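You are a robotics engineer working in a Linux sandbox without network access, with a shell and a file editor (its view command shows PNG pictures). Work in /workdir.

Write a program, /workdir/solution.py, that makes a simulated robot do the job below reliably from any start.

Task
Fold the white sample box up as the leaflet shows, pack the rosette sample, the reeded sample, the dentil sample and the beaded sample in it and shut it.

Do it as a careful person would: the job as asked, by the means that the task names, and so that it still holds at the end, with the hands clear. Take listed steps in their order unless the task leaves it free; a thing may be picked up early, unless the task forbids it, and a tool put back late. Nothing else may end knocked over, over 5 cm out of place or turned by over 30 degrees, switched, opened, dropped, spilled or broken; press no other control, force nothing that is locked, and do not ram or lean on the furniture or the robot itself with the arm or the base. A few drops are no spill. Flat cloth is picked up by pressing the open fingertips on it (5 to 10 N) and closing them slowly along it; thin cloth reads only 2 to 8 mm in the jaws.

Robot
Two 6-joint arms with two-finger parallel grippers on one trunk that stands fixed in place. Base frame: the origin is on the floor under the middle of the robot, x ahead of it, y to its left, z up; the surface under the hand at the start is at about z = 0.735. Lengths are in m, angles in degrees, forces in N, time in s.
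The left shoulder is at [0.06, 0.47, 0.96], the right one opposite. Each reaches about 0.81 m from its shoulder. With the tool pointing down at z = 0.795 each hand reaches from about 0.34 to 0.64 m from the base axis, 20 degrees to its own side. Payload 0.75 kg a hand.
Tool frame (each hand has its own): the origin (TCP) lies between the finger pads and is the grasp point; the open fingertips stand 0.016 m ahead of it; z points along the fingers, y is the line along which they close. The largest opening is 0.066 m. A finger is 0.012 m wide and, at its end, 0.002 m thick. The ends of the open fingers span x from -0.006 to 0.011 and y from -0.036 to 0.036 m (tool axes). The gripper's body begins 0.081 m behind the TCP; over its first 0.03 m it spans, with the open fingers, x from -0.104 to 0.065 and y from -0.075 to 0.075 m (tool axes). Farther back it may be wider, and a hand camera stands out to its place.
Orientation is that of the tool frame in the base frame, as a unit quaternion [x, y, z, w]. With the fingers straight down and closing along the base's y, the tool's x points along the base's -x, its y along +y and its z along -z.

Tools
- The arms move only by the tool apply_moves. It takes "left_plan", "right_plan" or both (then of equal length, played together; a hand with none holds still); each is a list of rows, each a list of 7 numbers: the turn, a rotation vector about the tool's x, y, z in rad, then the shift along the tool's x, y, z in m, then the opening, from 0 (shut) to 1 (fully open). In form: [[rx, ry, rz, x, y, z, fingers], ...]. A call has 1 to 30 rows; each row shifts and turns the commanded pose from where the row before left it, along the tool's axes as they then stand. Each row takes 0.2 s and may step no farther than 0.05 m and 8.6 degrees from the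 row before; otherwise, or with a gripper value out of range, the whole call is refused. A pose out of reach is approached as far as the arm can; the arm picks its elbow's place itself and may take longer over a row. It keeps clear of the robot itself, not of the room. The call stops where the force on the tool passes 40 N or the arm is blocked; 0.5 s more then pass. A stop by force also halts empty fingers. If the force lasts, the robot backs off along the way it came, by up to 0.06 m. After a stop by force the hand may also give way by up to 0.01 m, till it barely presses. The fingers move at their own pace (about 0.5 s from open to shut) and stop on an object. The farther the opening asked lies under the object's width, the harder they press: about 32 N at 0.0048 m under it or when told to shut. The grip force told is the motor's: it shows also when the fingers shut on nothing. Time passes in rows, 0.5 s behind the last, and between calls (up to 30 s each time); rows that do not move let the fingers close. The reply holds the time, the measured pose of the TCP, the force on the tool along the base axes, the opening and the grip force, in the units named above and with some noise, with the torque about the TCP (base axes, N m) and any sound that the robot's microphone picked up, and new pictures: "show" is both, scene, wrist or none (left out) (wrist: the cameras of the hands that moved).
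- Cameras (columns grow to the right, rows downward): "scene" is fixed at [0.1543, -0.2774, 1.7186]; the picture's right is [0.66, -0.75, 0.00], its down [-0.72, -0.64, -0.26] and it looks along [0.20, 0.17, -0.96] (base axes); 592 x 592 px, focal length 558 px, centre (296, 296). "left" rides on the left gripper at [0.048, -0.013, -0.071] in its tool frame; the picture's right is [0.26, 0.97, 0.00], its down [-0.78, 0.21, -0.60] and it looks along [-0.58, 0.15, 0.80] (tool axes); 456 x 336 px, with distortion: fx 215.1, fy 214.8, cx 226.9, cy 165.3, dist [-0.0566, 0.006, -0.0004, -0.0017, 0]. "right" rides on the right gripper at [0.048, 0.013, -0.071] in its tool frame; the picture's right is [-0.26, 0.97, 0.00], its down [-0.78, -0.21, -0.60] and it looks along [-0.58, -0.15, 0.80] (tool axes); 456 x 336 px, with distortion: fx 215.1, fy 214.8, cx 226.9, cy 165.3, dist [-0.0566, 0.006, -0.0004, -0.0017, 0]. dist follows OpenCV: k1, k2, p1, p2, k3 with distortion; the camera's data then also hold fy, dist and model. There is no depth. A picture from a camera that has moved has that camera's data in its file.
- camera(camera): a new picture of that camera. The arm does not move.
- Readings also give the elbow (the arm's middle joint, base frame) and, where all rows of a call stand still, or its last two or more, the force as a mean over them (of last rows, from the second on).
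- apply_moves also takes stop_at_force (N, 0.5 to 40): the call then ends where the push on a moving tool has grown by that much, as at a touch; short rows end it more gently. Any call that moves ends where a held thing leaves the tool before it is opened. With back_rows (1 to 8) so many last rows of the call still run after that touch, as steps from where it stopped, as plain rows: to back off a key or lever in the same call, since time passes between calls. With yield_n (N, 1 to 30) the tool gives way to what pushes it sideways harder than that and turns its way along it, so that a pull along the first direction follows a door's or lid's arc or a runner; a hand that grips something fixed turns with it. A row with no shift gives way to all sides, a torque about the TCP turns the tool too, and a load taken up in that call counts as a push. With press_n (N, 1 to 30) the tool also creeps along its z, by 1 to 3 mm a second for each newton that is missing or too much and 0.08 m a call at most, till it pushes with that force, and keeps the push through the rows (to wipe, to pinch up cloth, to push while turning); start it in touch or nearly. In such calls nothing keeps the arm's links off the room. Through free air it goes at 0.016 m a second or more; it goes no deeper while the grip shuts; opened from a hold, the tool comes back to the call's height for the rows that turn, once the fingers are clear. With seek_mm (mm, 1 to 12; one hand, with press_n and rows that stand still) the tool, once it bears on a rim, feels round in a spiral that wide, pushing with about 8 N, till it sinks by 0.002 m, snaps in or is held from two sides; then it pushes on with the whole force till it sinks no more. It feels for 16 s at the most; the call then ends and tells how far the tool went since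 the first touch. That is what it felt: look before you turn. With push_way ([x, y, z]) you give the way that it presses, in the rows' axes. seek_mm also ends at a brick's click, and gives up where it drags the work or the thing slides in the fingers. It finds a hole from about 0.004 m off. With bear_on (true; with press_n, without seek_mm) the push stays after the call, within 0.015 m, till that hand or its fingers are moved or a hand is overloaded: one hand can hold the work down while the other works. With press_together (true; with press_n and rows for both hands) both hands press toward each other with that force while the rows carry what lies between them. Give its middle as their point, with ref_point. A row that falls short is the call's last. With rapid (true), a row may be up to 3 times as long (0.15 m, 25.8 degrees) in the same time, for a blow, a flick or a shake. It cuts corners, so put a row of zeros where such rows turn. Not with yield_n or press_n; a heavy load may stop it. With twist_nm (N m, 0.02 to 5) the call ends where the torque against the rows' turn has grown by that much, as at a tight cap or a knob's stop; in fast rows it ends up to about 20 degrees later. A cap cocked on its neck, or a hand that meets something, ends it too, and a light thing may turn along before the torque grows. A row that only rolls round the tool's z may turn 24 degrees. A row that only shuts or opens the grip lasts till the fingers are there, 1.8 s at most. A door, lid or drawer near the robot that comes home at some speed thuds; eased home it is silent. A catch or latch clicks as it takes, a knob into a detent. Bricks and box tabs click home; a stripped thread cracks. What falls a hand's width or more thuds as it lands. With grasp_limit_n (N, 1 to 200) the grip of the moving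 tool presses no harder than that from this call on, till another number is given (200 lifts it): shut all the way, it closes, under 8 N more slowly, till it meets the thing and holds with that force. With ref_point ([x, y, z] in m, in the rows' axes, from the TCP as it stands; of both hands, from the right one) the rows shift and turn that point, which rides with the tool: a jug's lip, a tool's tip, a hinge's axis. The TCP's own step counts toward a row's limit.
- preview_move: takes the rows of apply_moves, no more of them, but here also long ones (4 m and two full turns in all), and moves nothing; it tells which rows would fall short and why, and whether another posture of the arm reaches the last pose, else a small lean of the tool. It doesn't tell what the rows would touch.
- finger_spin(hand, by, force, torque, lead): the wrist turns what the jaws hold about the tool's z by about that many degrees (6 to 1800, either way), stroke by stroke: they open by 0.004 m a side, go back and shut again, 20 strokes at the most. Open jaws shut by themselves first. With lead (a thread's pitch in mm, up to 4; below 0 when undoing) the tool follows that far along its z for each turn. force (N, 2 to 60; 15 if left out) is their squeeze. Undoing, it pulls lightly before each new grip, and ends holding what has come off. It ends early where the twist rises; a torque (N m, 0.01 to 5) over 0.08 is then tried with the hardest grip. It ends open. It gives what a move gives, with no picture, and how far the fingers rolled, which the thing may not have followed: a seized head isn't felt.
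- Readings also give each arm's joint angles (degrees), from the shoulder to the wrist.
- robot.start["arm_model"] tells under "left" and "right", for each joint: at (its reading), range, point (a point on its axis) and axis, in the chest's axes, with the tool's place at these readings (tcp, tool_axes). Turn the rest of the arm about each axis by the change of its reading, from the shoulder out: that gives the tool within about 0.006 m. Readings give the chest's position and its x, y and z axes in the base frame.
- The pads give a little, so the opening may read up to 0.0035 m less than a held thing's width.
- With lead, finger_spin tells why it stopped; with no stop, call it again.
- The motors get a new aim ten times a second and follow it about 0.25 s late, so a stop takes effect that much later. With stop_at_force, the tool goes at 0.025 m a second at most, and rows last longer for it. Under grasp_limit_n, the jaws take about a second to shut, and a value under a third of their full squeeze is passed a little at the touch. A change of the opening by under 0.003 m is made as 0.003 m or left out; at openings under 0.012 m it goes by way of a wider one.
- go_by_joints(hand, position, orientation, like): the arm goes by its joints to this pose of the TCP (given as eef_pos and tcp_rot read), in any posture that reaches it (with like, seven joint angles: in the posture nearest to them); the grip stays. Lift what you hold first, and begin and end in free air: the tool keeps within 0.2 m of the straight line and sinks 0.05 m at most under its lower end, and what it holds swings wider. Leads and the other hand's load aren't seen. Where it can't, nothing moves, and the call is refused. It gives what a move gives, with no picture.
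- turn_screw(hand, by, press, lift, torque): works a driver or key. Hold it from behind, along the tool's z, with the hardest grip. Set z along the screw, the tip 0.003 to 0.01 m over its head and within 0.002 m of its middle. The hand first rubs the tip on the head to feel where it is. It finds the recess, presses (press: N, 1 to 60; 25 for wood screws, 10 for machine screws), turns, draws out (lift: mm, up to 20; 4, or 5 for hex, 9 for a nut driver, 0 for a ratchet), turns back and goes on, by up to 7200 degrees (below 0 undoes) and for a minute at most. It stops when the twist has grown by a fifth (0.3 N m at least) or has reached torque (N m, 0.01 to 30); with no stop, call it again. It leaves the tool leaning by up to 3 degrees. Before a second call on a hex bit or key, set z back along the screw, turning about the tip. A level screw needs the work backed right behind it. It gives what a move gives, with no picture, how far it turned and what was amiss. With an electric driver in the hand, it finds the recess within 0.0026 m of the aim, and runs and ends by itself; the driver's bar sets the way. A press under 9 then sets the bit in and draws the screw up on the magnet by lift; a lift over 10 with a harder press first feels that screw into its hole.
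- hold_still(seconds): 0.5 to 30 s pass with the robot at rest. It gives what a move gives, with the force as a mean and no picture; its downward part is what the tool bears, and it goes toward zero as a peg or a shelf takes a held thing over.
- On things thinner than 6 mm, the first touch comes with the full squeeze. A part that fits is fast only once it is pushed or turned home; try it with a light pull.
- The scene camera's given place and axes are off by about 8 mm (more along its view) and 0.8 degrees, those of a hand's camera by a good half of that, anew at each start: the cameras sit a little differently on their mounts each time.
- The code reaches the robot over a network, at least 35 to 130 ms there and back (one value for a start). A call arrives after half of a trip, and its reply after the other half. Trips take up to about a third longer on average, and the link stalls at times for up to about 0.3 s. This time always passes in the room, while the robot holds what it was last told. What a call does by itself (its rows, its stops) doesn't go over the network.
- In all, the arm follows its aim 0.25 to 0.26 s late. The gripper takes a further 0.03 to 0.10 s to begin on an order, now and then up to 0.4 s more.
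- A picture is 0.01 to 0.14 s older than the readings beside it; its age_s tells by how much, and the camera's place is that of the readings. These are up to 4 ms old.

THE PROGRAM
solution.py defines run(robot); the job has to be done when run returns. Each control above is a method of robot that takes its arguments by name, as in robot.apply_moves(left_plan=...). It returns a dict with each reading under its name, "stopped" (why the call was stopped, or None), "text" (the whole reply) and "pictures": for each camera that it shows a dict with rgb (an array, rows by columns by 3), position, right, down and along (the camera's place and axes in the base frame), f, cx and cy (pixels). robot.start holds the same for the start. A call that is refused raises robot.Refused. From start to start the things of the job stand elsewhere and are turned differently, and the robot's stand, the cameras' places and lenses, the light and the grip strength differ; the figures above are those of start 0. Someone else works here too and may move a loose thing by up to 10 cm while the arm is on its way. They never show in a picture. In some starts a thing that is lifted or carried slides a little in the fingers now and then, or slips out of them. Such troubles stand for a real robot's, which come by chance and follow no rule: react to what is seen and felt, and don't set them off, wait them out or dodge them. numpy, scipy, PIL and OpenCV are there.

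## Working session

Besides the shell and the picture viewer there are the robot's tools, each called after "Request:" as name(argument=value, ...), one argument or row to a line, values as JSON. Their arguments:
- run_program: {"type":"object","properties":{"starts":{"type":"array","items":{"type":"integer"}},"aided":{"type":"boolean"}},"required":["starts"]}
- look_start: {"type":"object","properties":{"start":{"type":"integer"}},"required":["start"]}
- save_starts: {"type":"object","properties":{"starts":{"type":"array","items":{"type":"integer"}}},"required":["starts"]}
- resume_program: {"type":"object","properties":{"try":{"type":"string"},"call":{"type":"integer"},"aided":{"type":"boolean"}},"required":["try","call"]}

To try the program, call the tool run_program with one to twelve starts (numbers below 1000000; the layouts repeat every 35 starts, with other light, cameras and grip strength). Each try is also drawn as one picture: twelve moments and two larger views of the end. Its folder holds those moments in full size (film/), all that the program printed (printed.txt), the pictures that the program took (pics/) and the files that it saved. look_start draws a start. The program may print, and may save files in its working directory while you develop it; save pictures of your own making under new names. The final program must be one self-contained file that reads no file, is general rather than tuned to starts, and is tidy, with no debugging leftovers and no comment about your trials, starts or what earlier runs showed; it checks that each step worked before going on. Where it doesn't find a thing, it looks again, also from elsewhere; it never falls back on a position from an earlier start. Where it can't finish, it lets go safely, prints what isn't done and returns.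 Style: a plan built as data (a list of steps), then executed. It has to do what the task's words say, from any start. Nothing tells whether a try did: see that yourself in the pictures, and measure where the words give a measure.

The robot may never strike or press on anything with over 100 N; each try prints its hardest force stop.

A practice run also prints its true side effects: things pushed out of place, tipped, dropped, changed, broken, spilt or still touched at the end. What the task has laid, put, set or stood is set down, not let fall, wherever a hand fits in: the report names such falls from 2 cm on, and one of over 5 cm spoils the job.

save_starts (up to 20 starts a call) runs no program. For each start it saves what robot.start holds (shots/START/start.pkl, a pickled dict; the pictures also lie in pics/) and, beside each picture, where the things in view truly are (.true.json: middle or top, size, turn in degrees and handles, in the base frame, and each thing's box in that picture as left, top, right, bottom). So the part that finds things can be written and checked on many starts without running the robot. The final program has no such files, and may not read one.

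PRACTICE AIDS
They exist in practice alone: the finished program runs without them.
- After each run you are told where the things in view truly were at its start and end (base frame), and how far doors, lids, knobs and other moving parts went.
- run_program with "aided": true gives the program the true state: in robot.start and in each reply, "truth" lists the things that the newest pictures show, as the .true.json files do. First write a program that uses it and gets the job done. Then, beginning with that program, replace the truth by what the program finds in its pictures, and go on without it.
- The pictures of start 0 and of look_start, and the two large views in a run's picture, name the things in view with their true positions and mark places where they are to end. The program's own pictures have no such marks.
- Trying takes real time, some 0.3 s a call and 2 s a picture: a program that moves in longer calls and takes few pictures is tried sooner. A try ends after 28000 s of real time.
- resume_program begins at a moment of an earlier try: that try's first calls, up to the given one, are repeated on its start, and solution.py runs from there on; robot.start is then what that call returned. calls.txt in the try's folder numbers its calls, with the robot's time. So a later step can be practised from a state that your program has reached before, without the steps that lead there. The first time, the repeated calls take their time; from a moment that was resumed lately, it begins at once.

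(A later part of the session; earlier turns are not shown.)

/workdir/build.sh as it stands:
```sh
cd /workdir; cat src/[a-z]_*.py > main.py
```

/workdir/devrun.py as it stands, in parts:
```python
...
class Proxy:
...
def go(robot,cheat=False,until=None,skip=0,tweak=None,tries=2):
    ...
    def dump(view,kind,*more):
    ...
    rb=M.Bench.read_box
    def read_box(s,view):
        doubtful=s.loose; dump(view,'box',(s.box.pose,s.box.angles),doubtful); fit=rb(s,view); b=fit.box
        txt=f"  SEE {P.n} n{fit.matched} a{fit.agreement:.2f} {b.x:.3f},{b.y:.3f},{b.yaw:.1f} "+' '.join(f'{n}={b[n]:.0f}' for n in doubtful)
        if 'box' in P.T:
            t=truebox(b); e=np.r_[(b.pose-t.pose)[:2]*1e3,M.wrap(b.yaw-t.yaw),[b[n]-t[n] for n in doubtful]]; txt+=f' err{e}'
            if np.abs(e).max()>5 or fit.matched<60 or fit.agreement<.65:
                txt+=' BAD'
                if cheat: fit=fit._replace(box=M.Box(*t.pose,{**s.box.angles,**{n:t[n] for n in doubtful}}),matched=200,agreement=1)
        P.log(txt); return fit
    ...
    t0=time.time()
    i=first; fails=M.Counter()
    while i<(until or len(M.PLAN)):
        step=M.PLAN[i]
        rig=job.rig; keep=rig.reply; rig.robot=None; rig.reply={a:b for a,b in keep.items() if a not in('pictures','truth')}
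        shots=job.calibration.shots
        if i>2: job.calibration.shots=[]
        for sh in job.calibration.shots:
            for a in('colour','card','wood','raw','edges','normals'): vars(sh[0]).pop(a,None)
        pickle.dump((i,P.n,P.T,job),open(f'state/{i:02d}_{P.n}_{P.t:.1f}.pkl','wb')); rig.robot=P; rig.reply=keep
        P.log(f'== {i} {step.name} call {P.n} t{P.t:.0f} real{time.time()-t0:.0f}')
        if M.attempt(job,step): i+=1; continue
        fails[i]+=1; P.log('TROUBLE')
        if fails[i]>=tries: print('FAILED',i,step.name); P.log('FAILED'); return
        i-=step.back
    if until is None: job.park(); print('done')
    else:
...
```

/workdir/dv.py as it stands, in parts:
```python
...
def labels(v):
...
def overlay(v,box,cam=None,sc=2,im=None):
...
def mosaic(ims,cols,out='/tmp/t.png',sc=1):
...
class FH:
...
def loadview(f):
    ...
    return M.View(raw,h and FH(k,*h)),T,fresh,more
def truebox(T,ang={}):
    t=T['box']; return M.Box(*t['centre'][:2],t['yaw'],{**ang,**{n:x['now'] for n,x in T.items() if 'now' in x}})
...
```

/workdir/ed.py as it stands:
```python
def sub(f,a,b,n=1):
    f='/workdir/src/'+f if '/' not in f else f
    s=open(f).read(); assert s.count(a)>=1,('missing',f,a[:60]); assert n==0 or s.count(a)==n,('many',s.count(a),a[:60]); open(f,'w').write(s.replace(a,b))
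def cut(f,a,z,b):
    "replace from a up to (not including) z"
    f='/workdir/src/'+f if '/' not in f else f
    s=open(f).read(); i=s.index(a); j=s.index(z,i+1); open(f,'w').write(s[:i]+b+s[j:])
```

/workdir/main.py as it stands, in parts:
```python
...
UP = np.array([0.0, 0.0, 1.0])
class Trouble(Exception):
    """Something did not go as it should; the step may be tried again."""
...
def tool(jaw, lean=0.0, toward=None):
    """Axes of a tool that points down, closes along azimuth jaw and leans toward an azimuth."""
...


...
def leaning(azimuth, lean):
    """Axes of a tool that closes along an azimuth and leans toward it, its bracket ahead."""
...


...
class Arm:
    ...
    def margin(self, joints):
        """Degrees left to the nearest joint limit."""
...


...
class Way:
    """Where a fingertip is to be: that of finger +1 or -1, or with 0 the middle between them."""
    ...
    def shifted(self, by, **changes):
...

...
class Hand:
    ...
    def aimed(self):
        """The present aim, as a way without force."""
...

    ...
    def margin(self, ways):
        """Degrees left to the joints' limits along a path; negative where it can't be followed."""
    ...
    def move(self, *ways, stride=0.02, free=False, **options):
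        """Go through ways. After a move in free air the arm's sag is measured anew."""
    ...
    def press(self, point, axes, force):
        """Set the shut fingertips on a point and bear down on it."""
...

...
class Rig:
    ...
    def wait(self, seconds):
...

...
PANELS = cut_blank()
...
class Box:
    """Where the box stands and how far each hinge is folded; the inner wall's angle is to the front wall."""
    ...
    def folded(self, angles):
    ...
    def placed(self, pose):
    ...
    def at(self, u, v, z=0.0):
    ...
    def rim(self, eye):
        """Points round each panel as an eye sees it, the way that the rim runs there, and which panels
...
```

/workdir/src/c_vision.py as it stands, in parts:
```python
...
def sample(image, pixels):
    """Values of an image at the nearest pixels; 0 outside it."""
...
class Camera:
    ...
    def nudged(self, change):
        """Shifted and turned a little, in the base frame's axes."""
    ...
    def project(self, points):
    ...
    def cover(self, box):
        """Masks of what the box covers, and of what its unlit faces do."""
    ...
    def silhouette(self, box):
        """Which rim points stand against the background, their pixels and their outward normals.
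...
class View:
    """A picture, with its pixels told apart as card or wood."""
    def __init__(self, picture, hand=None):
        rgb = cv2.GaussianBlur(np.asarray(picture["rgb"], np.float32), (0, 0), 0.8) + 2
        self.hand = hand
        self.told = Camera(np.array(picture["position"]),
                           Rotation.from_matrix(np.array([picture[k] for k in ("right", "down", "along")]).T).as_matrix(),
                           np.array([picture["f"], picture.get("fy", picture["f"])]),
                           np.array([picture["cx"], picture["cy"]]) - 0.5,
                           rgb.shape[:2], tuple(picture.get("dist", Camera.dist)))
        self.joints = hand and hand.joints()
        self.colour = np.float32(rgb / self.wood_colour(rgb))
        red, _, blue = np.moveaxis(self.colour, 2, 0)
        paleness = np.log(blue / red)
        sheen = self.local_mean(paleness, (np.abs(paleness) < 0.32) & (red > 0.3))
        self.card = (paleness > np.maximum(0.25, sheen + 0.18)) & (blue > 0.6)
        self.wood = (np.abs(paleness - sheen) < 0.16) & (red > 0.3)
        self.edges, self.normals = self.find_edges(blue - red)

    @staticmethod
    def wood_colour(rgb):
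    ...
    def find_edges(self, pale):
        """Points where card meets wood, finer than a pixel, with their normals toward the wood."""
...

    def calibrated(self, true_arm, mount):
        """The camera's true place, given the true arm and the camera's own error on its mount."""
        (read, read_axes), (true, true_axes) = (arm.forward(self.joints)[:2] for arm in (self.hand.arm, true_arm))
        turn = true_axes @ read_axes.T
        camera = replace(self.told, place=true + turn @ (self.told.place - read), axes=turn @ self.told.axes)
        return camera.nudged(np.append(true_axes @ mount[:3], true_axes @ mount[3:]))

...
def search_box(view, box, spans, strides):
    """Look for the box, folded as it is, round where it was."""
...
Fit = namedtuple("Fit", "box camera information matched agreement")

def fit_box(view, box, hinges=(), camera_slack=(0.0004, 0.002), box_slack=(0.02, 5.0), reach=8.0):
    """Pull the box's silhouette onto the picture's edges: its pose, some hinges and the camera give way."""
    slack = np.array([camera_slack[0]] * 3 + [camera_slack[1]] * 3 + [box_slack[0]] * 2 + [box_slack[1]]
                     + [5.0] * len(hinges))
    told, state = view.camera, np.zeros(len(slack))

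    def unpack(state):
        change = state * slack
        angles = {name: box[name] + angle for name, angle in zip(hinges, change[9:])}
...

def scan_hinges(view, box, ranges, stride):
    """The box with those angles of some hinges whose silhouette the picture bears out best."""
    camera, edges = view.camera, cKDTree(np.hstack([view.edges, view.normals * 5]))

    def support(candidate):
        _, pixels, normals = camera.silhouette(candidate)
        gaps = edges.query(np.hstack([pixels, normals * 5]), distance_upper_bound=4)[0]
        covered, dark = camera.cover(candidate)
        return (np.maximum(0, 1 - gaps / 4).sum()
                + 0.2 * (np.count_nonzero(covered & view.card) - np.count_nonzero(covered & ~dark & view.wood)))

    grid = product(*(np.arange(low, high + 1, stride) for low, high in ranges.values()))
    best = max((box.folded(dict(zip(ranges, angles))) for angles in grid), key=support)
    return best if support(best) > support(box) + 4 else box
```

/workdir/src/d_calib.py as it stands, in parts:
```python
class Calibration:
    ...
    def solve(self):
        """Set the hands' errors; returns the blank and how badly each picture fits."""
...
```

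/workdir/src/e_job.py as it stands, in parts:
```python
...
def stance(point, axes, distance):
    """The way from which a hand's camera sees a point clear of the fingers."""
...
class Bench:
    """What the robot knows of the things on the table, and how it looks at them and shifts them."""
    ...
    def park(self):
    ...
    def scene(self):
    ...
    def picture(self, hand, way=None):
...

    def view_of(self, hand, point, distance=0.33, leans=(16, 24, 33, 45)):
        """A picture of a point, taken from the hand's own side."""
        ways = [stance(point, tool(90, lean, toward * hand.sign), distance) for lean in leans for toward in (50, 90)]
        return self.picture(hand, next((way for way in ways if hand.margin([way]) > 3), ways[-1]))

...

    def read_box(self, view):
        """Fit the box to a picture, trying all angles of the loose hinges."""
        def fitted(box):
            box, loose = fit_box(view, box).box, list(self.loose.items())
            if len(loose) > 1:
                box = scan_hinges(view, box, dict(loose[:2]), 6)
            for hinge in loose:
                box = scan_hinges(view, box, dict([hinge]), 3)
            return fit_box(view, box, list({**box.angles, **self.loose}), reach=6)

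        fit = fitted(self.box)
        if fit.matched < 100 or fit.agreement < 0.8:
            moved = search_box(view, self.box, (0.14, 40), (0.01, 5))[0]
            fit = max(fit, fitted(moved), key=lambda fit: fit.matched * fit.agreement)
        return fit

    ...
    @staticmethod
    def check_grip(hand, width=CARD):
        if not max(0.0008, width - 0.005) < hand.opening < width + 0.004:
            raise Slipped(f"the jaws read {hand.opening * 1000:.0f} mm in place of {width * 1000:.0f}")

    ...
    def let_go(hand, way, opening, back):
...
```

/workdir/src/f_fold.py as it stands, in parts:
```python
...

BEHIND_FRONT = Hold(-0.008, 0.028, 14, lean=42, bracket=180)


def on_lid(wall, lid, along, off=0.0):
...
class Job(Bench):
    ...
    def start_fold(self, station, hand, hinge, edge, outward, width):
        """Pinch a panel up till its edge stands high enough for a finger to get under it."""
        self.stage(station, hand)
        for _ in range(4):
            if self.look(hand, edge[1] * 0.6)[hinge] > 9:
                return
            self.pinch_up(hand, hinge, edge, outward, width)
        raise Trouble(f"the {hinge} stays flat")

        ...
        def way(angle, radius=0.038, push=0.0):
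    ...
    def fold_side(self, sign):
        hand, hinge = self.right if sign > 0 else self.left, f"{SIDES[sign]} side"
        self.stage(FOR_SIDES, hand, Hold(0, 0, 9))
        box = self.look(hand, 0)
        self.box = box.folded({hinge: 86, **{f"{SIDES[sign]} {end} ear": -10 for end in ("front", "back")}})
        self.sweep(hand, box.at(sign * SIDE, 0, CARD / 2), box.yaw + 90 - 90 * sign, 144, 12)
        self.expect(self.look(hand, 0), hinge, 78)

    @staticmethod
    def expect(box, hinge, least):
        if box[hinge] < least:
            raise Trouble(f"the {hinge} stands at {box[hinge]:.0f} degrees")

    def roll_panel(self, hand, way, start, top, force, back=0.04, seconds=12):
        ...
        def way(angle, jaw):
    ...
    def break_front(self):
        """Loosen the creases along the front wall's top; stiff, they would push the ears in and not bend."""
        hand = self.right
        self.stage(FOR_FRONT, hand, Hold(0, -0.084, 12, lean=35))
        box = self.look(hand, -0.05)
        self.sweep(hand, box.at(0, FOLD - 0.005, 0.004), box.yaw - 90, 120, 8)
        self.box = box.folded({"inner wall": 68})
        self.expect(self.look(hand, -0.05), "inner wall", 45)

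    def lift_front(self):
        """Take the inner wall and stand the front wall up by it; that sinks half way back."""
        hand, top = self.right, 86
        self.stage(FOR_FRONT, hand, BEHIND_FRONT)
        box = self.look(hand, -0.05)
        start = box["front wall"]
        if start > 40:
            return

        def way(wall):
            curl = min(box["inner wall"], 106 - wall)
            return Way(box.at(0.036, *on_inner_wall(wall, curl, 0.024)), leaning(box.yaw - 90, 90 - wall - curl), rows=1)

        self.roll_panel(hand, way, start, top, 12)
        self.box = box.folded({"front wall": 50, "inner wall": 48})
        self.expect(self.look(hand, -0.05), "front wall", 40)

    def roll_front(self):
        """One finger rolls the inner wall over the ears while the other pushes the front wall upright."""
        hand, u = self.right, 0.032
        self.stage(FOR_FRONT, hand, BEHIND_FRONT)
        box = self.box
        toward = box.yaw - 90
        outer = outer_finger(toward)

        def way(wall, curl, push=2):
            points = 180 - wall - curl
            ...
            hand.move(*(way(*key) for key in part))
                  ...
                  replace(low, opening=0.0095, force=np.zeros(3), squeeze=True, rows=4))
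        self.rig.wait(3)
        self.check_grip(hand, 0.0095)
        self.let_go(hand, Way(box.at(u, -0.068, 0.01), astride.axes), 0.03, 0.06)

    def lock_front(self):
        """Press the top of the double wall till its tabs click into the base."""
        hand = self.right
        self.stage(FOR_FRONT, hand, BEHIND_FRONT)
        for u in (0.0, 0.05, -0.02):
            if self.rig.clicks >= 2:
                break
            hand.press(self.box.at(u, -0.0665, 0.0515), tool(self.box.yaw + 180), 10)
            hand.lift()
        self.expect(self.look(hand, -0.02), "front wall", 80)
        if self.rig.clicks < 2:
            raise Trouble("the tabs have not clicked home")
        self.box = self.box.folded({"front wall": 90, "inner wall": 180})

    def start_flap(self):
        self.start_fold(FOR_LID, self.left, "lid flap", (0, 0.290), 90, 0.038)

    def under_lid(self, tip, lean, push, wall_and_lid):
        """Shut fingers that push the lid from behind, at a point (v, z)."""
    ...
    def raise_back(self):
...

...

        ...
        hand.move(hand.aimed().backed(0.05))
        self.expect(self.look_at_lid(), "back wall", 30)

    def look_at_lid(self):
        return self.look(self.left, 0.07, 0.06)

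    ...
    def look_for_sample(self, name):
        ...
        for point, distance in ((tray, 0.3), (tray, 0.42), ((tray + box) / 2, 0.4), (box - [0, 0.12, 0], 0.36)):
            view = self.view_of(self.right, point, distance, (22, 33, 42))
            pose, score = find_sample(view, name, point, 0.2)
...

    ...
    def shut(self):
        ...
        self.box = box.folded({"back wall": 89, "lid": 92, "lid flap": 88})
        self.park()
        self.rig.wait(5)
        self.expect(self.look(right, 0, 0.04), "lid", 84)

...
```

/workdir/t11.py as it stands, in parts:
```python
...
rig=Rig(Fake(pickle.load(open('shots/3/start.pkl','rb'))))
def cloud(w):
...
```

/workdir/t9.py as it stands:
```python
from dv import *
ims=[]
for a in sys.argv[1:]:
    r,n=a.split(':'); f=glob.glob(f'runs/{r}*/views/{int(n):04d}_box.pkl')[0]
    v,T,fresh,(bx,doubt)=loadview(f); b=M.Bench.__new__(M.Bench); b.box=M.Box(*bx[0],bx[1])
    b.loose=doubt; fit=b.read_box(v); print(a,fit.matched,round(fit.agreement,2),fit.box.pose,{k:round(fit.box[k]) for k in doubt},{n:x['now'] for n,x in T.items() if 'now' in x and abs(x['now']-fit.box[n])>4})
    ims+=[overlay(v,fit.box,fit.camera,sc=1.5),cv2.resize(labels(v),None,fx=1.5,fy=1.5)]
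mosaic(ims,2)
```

```bash
cd /workdir
python3 - <<'EOF'
from ed import *
v='c_vision.py'
cut(v,'def fit_box(','def scan_hinges(','''def fit_box(views, box, hinges=(), camera_slack=(0.0004, 0.002), box_slack=(0.02, 5.0), reach=8.0):
    """Pull the box's silhouette onto the pictures' edges: its pose, some hinges and the camera give way."""
    slack = np.repeat([*camera_slack, *box_slack, 5.0], [3, 3, 2, 1, len(hinges)])
    told, state = [view.camera for view in views], np.zeros(len(slack))

    def unpack(state):
        change = state * slack
        angles = {name: box[name] + angle for name, angle in zip(hinges, change[9:])}
        return [camera.nudged(change) for camera in told], box.placed(box.pose + change[6:9]).folded(angles)

    def misses(state):
        cameras, moved = unpack(state)
        return np.concatenate([((camera.project(moved.rim(camera.place)[0][chosen]) - targets) * normals).sum(axis=1)
                               for camera, (chosen, normals, targets) in zip(cameras, pairs)])

    for within in np.geomspace(reach, 1.0, 9):
        cameras, moved = unpack(state)
        pairs = []
        for view, camera in zip(views, cameras):
            chosen, pixels, normals = camera.silhouette(moved)
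            gaps, targets = view.nearest_edges(pixels, normals, 2 * within + 3)
            near = gaps < 2 * within + 1
            pairs.append((chosen[near], normals[near], targets[near]))
        miss = misses(state)
        if len(miss) < 20:
            return Fit(box, told[0], None, 0, 0.0)
        jacobian = np.column_stack([(misses(state + step) - miss) / 0.001 for step in np.eye(len(state)) * 0.001])
        weighted = jacobian.T / (2 * (miss ** 2 + (within / 2) ** 2)) / 4
        information = weighted @ jacobian
        state = state - np.linalg.solve(information + np.eye(len(state)), weighted @ miss + state)
    cameras, moved = unpack(state)
    matched, wrong = int((np.abs(miss) < 1).sum()), 1
    for view, camera in zip(views, cameras):
        _, pixels, normals = camera.silhouette(moved)
        inside, outside = pixels - 3 * normals, pixels + 3 * normals
        wrong += (sample(view.wood, inside) & sample(camera.cover(moved)[0], pixels - 5 * normals)
                  | sample(view.card, inside) & sample(view.card, outside)).sum()
    return Fit(moved, cameras[0], information / np.outer(slack, slack), matched, matched / (matched + wrong))


''')
s=open('src/'+v).read(); i=s.index('def scan_hinges(')
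open('src/'+v,'w').write(s[:i]+'''def scan_hinges(views, box, ranges, stride):
    """The box with those angles of some hinges whose silhouette the pictures bear out best."""
    cameras = [view.camera for view in views]

    def support(candidate):
        total = 0
        for view, camera in zip(views, cameras):
            gaps = view.nearest_edges(*camera.silhouette(candidate)[1:], 5)[0]
            covered, dark = camera.cover(candidate)
            total += np.maximum(0, 1 - gaps / 5).sum() + 0.2 * (
                np.count_nonzero(covered & ~dark & view.card) + 0.7 * np.count_nonzero(dark & view.card)
                - np.count_nonzero(covered & ~dark & view.wood))
        return total

    grid = product(*(np.arange(low, high + 1, stride) for low, high in ranges.values()))
    best = max((box.folded(dict(zip(ranges, angles))) for angles in grid), key=support)
    return best if support(best) > support(box) + 4 else box
''')
sub(v,'''    def calibrated(self, true_arm''','''    def nearest_edges(self, pixels, normals, weight):
        """For each pixel the nearest edge point that faces much the same way, and how far off it is."""
        if weight not in self.trees:
            self.trees[weight] = cKDTree(np.hstack([self.edges, self.normals * weight]))
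        gaps, nearest = self.trees[weight].query(np.hstack([pixels, normals * weight]))
        return gaps, np.vstack([self.edges, [0, 0]])[nearest]

    def calibrated(self, true_arm''')
sub(v,'''self.find_edges(blue - red)
''','''self.find_edges(blue - red)
        self.trees = {}
''')
sub('d_calib.py','fit_box(view, box,','fit_box([view], box,')
e='e_job.py'
cut(e,'    def read_box(','        self.park()\n        box, score = search_box(self.scene(), self.box, (0.2','''    def read_box(self, views):
        """Fit the box to pictures. Given two of them, all angles of the loose hinges are tried."""
        loose = list(self.loose.items()) if len(views) > 1 else []

        def fitted(box):
            box = fit_box(views, box).box
            if len(loose) > 1:
                box = scan_hinges(views, box, dict(loose[:2]), 8)
            for hinge in loose:
                box = scan_hinges(views, box, dict([hinge]), 3)
            return fit_box(views, box, list({**box.angles, **dict(loose)}), reach=6)

        fit = fitted(self.box)
        if fit.matched < 100 or fit.agreement < 0.8:
            moved = search_box(views[0], self.box, (0.14, 40), (0.01, 5))[0]
            fit = max(fit, fitted(moved), key=lambda fit: fit.matched * fit.agreement)
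        return fit

    def look(self, hand, v=0.05, z=0.0, twice=False):
        """Bring the box's pose and angles up to date from above it; look from elsewhere if need be."""
        for shift, distance in ((0, 0.33), (0.06, 0.42), (-0.05, 0.36)):
            before, views = self.box, []
            for aside, lean in ((-0.04, 16), (0.02, 40)):
                point = before.at(0, v + shift, z) + [0, aside * hand.sign, 0]
                views.append(self.view_of(hand, point, distance, lean))
                if len(views) > twice:
                    fit = self.read_box(views)
                    if fit.agreement > 0.85:
                        break
            if fit.matched >= 60 and fit.agreement >= 0.65:
                self.box = fit.box
                if np.linalg.norm(fit.box.at(0, v) - before.at(0, v)) < 0.05:
                    return self.box
''')
cut(e,'    def view_of(','        return self.picture(hand, next(','''    def view_of(self, hand, point, distance=0.33, lean=24):
        """A picture of a point, taken from the hand's own side."""
        ways = [stance(point, tool(90, lean + more, toward * hand.sign), distance)
                for more in (0, 8, 17, 28) for toward in (50, 90)]
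''')
f='f_fold.py'
sub(f,"self.view_of(self.right, point, distance, (22, 33, 42))","self.view_of(self.right, point, distance, 22)")
sub(f,'''        self.expect(self.look(hand, 0), hinge, 78)

    @staticmethod
    def expect(box, hinge, least):
        if box[hinge] < least:
            raise Trouble(f"the {hinge} stands at {box[hinge]:.0f} degrees")
''','''        self.expect(hinge, 78, hand, 0)

    def expect(self, hinge, least, *viewpoint):
        angle = self.look(*viewpoint, twice=True)[hinge]
        if angle < least:
            raise Trouble(f"the {hinge} stands at {angle:.0f} degrees")
''')
sub(f,'self.expect(self.look(hand, -0.05), "inner wall", 45)','self.expect("inner wall", 45, hand, -0.05)')
sub(f,'self.expect(self.look(hand, -0.05), "front wall", 40)','self.expect("front wall", 38, hand, -0.05)')
sub(f,'self.expect(self.look_at_lid(), "back wall", 30)','self.expect("back wall", 30, hand, *OVER_LID)')
sub(f,'self.expect(self.look(right, 0, 0.04), "lid", 84)','self.expect("lid", 84, right, 0, 0.04)')
sub(f,'return self.look(self.left, 0.07, 0.06)','return self.look(self.left, *OVER_LID, twice=True)')
sub(f,'''bracket=180)
''','''bracket=180)
OVER_LID = (0.07, 0.06)             # the point (v, z) to look at while the lid stands open
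''')
sub(f,"self.look(hand, edge[1] * 0.6)[hinge]","self.look(hand, edge[1] * 0.6, twice=True)[hinge]")
sub(f,'''        box = self.look(hand, -0.05)
        start = box["front wall"]
        if start > 40:''','''        box = self.look(hand, -0.05, twice=True)
        start = box["front wall"]
        if start > 38:''')
sub(f,"hand, u = self.right, 0.032","hand, u = self.right, 0.04")
cut(f,'        self.rig.wait(3)\n        self.check_grip(hand, 0.0095)','    def start_flap','''        self.rig.wait(3)
        self.check_grip(hand, 0.0095)

    def lock_front(self):
        """While the right hand keeps the double wall together, the left presses its tabs into the base."""
        left, right = self.left, self.right
        holding, clicks = right.aimed(), self.rig.clicks
        right.move(replace(holding, rows=2), grasp_limit_n=4)
        left.press(self.box.at(-0.05, -0.067, 0.053), tool(270, 40, 90), 12)
        self.rig.wait(4)
        self.let_go(right, holding, 0.03, 0.06)
        right.park()
        if self.rig.clicks < clicks + 2:
            left.move(replace(left.aimed(), force=-UP * 17, rows=4))
            self.rig.wait(4)
        left.park()
        self.expect("front wall", 80, right, -0.02)
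        if self.rig.clicks < clicks + 2:
            raise Trouble("the tabs have not clicked home")
        self.box = self.box.folded({"front wall": 90, "inner wall": 180})

''')
d='./devrun.py'
sub(d,"""    def read_box(s,view):
        doubtful=s.loose; dump(view,'box',(s.box.pose,s.box.angles),doubtful); fit=rb(s,view); b=fit.box""","""    def read_box(s,views):
        doubtful=s.loose if len(views)>1 else {}; dump(views[-1],'box',(s.box.pose,s.box.angles),doubtful,[(v.raw,(v.hand.side,v.joints,v.hand.true,v.hand.mount)) for v in views[:-1]]); fit=rb(s,views); b=fit.box""")
sub(d,"'edges','normals')","'edges','normals','trees')")
sub('./mock2.py',"def read_box(s,view)","def read_box(s,views)")
sub('./mock2.py',"    def check_grip","    def lock_front(s):\n        w=s.rig.wait; s.rig.wait=lambda t:(setattr(s.rig,'clicks',s.rig.clicks+2),w(t)); super().lock_front(); s.rig.wait=w\n    def check_grip")
sub('./dv.py',"def truebox(T,ang={}):","""def loadviews(f):
    v,T,fresh,(bx,doubt,*more)=loadview(f); k=int(f.split('start')[1].split('/')[0].split('_')[0])
    return [M.View(raw,FH(k,*h)) for raw,h in (more[0] if more else [])]+[v],T,bx,doubt
def truebox(T,ang={}):""")
open('t9.py','w').write('''from dv import *
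ims=[]
for a in sys.argv[1:]:
    r,n=a.split(':'); f=glob.glob(f'runs/{r}*/views/{int(n):04d}_box.pkl')[0]
    vs,T,bx,doubt=loadviews(f); b=M.Bench.__new__(M.Bench); b.box=M.Box(*bx[0],bx[1]); b.loose=doubt
    fit=b.read_box(vs); print(a,fit.matched,round(fit.agreement,2),fit.box.pose,{k:round(fit.box[k]) for k in doubt},{n:(round(fit.box[n]),x['now']) for n,x in T.items() if 'now' in x and abs(x['now']-fit.box[n])>4})
    for v in vs: ims+=[overlay(v,fit.box,v.camera,sc=1.3),cv2.resize(labels(v),None,fx=1.3,fy=1.3)]
mosaic(ims,2)
''')
sub('./t10.py',"v,T,fresh,(bx,doubt)=loadview(f);","vs,T,bx,doubt=loadviews(f); v=vs[0];")
sub('./t10.py',"b.read_box(v)","b.read_box(vs)")
EOF
sh build.sh; python3 mock2.py 3 | grep -v "{'leaflet': -\?[0-9]*} "; python3 t10.py 038_start8 100-260
```

```text
  start the front wall ['right'] {'body-box': 8} ['start_front:1266', 'start_fold:1203', 'pinch_up:1188']
  start the front wall ['right'] {'limit': 5, 'body-box': 8} ['start_front:1266', 'start_fold:1203', 'pinch_up:1190']
  start the front wall ['right'] {'limit': 5, 'body-box': 10} ['start_front:1266', 'start_fold:1203', 'pinch_up:1194']
  loosen the front wall's creases ['right'] {'hands': 11} ['break_front:1273', 'sweep:1222']
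  roll the front wall over ['right'] {'body-box': 11} ['roll_front:1314']
  lock the front wall's tabs ['left'] {'hands': -4} ['lock_front:1330', 'press:342', 'travel:330']
  lock the front wall's tabs ['left'] {'hands': -6} ['lock_front:1330', 'press:343']
  lock the front wall's tabs ['left'] {'hands': -6} ['lock_front:1330', 'press:345']
  lock the front wall's tabs ['right'] {'hands': -6} ['lock_front:1332', 'let_go:1094']
  lock the front wall's tabs ['right'] {'hands': -6} ['lock_front:1332', 'let_go:1095']
  lock the front wall's tabs ['right'] {'hands': -6} ['lock_front:1333', 'park:364', 'travel:330']
  fold the right wing ['left'] {'limit': 4} ['roll_panel:1243', 'grip:1077', 'travel:330']
  fold the right wing ['left'] {'body-box': 2} ['fold_wing:1395', 'roll_panel:1244']
  fold the right wing ['left'] {'body-box': 3} ['fold_wing:1395', 'roll_panel:1247']
  shut the box ['left'] {'body-box': 2} ['shut:1482']
  shut the box ['left'] {'body-box': 1} ['shut:1484', 'lower_lid:1466']
  shut the box ['left'] {'body-box': 10} ['shut:1493', 'lower_lid:1466']
3 calls 435 pics 115 t 1173
```

```bash
cd /workdir && cat > t12.py <<'EOF'
exec(open('t11.py').read().split('for hu')[0])
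B=cKDTree(box.folded({**{n:90 for n in PANELS if 'side' in n or 'ear' in n or 'front' in n},'inner wall':180}).rim(UP*5)[0])
for ur in(.04,.052):
  T=cKDTree(np.vstack([cloud(Way(box.at(ur,-.068,z),leaning(-90,0),.012)) for z in(.009,)]))
  out=[]
  for u in(-.045,-.06,-.07):
    for lean in(30,40,50):
      for tw in(90,110,130):
        for jaw in(tw,tw+180,tw+90,tw-90):
            w=Way(box.at(u,-.067,.053),tool(jaw,lean,tw)); c=cloud(w)
            cl=min(T.query(cloud(w.shifted(UP*z)))[0].min() for z in(0,.03,.06))-.008
            out.append((round(cl*1e3),round(rig.left.margin([w.shifted(UP*.06),w])),round(B.query(c[NF:])[0].min()*1e3),round(np.maximum(c[:,0]-.18,c[:,2]-.833).min()*1e3),u,lean,tw,jaw-tw))
  print(ur,sorted([o for o in out if o[1]>6 and o[2]>12 and o[3]>10],reverse=True)[:14])
EOF
python3 t12.py
```

```text
0.04 [(27, 30, 25, 12, -0.06, 40, 130, -90), (25, 28, 43, 16, -0.07, 30, 130, -90), (21, 31, 23, 12, -0.07, 40, 110, -90), (18, 28, 56, 13, -0.06, 30, 130, 180), (18, 28, 54, 19, -0.06, 30, 130, 0), (16, 31, 31, 16, -0.07, 40, 110, 180), (15, 28, 40, 25, -0.06, 30, 130, -90), (13, 31, 31, 16, -0.06, 40, 110, 180), (12, 31, 23, 16, -0.06, 40, 110, -90), (12, 29, 23, 19, -0.045, 40, 130, -90), (11, 30, 51, 30, -0.07, 30, 110, 180), (11, 29, 33, 15, -0.045, 40, 130, 180), (11, 22, 31, 20, -0.045, 40, 130, 0), (11, 8, 16, 14, -0.06, 40, 110, 90)]
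0.052 [(39, 30, 25, 12, -0.06, 40, 130, -90), (37, 28, 43, 16, -0.07, 30, 130, -90), (31, 31, 23, 12, -0.07, 40, 110, -90), (27, 28, 40, 25, -0.06, 30, 130, -90), (24, 29, 23, 19, -0.045, 40, 130, -90), (24, 28, 54, 19, -0.06, 30, 130, 0), (23, 31, 23, 16, -0.06, 40, 110, -90), (23, 29, 33, 15, -0.045, 40, 130, 180), (23, 28, 56, 13, -0.06, 30, 130, 180), (23, 22, 31, 20, -0.045, 40, 130, 0), (23, 8, 16, 14, -0.06, 40, 110, 90), (21, 24, 47, 12, -0.045, 30, 130, 90), (19, 31, 31, 16, -0.07, 40, 110, 180), (19, 29, 40, 26, -0.07, 30, 110, -90)]
```

```bash
cd /workdir && python3 - <<'EOF'
from ed import *
f='f_fold.py'
sub(f,"hand, u = self.right, 0.04","hand, u = self.right, 0.05")
sub(f,"self.box.at(-0.05, -0.067, 0.053), tool(270, 40, 90), 12)","self.box.at(-0.06, -0.0675, 0.053), tool(130, 30), 12)")
EOF
sh build.sh; python3 mock2.py 3 17| grep -v "{'leaflet': -\?[0-9]*} "
```

```text
  start the front wall ['right'] {'body-box': 8} ['start_front:1266', 'start_fold:1203', 'pinch_up:1188']
  start the front wall ['right'] {'limit': 5, 'body-box': 8} ['start_front:1266', 'start_fold:1203', 'pinch_up:1190']
  start the front wall ['right'] {'limit': 5, 'body-box': 10} ['start_front:1266', 'start_fold:1203', 'pinch_up:1194']
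  loosen the front wall's creases ['right'] {'hands': 11} ['break_front:1273', 'sweep:1222']
  roll the front wall over ['right'] {'body-box': 11} ['roll_front:1314']
  lock the front wall's tabs ['right'] {'hands': 5} ['lock_front:1332', 'let_go:1095']
  lock the front wall's tabs ['right'] {'hands': 5} ['lock_front:1333', 'park:364', 'travel:330']
3 calls 287 pics 78 t 774
```

Request:
resume_program(
  try="038_start6",
  call=384,
  aided=true,
)

```text
start 6: the program ran to its end; ended at 1700 s after 429 calls; force stops 0; side effects: none; picture: runs/040_start6/film.png
truly, at the start (base frame, m): white sample box middle [0.287, 0.162, 0.736], turned -77.0 degrees; rosette sample middle [0.429, -0.117, 0.748], turned 168.0 degrees; white sample box inside top [0.289, 0.163, 0.738], turned -77.0 degrees; reeded sample middle [0.341, -0.098, 0.748], turned 172.0 degrees; dentil sample middle [0.411, -0.199, 0.748], turned 163.0 degrees; beaded sample middle [0.324, -0.18, 0.748], turned 171.0 degrees; sample tray middle [0.376, -0.149, 0.741], turned 168.0 degrees; white sample box back wall middle [0.38, 0.183, 0.736], turned to -0.0 degrees (shut 90.0, open 0.0); white sample box right side middle [0.312, 0.05, 0.736], turned to 0.0 degrees (shut 90.0, open 0.0); white sample box right back ear middle [0.405, 0.071, 0.736], turned to 0.0 degrees (shut 90.0, open 0.0); white sample box front wall middle [0.194, 0.141, 0.736], turned to -0.0 degrees (shut 90.0, open 0.0); white sample box lid middle [0.468, 0.203, 0.736], turned to -0.0 degrees (shut 90.0, open 0.0); white sample box left side middle [0.262, 0.275, 0.736], turned to 0.0 degrees (shut 90.0, open 0.0); white sample box right front ear middle [0.217, 0.029, 0.736], turned to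 -0.0 degrees (shut 90.0, open 0.0); white sample box left back ear middle [0.354, 0.295, 0.736], turned to 0.0 degrees (shut 90.0, open 0.0); white sample box wall top middle [0.168, 0.136, 0.736], turned to -0.0 degrees (shut 90.0, open 0.0)
truly, at the end (base frame, m): white sample box middle [0.362, 0.082, 0.736], turned 0.0 degrees; rosette sample middle [0.383, 0.053, 0.747], turned -162.0 degrees; reeded sample middle [0.359, 0.113, 0.747], turned -91.0 degrees; dentil sample middle [0.409, 0.109, 0.747], turned -90.0 degrees; beaded sample middle [0.316, 0.053, 0.747], turned -90.0 degrees; white sample box lid flap middle [0.362, 0.17, 0.919], turned to 45.5 degrees (shut 90.0, open 0.0); white sample box lid middle [0.362, 0.184, 0.839], turned to 40.5 degrees (shut 90.0, open 0.0); white sample box left lid wing middle [0.275, 0.167, 0.842], turned to 89.3 degrees (shut 90.0, open 0.0); white sample box right lid wing middle [0.449, 0.166, 0.842], turned to 89.6 degrees (shut 90.0, open 0.0); white sample box back wall middle [0.362, 0.169, 0.755], turned to 49.8 degrees (shut 90.0, open 0.0); white sample box left back ear middle [0.297, 0.152, 0.76], turned to 86.9 degrees (shut 90.0, open 0.0); sample tray middle [0.374, -0.163, 0.741], turned 168.0 degrees; white sample box right back ear middle [0.427, 0.152, 0.76], turned to 86.9 degrees (shut 90.0, open 0.0); white sample box left side middle [0.27, 0.083, 0.76], turned to 89.6 degrees (shut 90.0, open 0.0); white sample box right side middle [0.454, 0.082, 0.76], turned to 89.4 degrees (shut 90.0, open 0.0); white sample box wall top middle [0.361, 0.014, 0.784], turned to 77.1 degrees (shut 90.0, open 0.0)
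truly, parts that move: white sample box back wall turns from 90 (shut) to 0 (open) degrees: -0 at the start, -0.4 to 91.1 on the way, 49.8 at the end; white sample box right side turns from 90 (shut) to 0 (open) degrees: 0 at the start, 0 to 89.9 on the way, 89.4 at the end; white sample box right back ear turns from 90 (shut) to 0 (open) degrees: 0 at the start, 0 to 102.6 on the way, 86.9 at the end; white sample box front wall turns from 90 (shut) to 0 (open) degrees: -0 at the start, -0 to 90.7 on the way, 89.6 at the end; white sample box lid turns from 90 (shut) to 0 (open) degrees: -0 at the start, -2.4 to 71.4 on the way, 40.5 at the end; white sample box left side turns from 90 (shut) to 0 (open) degrees: 0 at the start, 0 to 90.1 on the way, 89.6 at the end; white sample box right front ear turns from 90 (shut) to 0 (open) degrees: -0 at the start, -0 to 90.8 on the way, 89.6 at the end; white sample box left back ear turns from 90 (shut) to 0 (open) degrees: 0 at the start, 0 to 104.1 on the way, 86.9 at the end
roll the front wall over: stopped in row 8 (right hand): the held thing left the tool; the commanded pose is now the measured one
done
```

```bash
cd /workdir; ls; ls runs | tail; cat last.sh; cat build.sh; wc -l src/*.py main.py
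```

```text
__pycache__
build.sh
cal1.pkl
cal1.py
cal2.py
cal3.py
dev.py
devrun.py
dv.py
ed.py
fing.py
kin.py
last.sh
m2.py
main.py
mock.py
mock2.py
mont.py
mot.py
ops.py
pics
reach.py
rect.py
rect2.py
runs
search.py
shots
solution.py
src
start0
t1.py
t10.py
t11.py
t12.py
t2.py
t3.py
t4.py
t5.py
t6.py
t7.py
t8.py
t9.py
tile.py
v
vis.py
035_start12
036_start0
037_start3
037_start6
037_start8
038_start3
038_start6
038_start8
039_start6
040_start6
D=${RUN:-$(ls -d /workdir/runs/* | tail -1)}; grep -E "${1:-.}" $D/log.txt | cut -c1-${2:-170}; grep -A14 Traceback $D/printed.txt; echo $D
cd /workdir; cat src/[a-z]_*.py > main.py
   432 src/a_base.py
   128 src/b_box.py
   248 src/c_vision.py
    51 src/d_calib.py
   258 src/e_job.py
   477 src/f_fold.py
  1594 main.py
  3188 total
```

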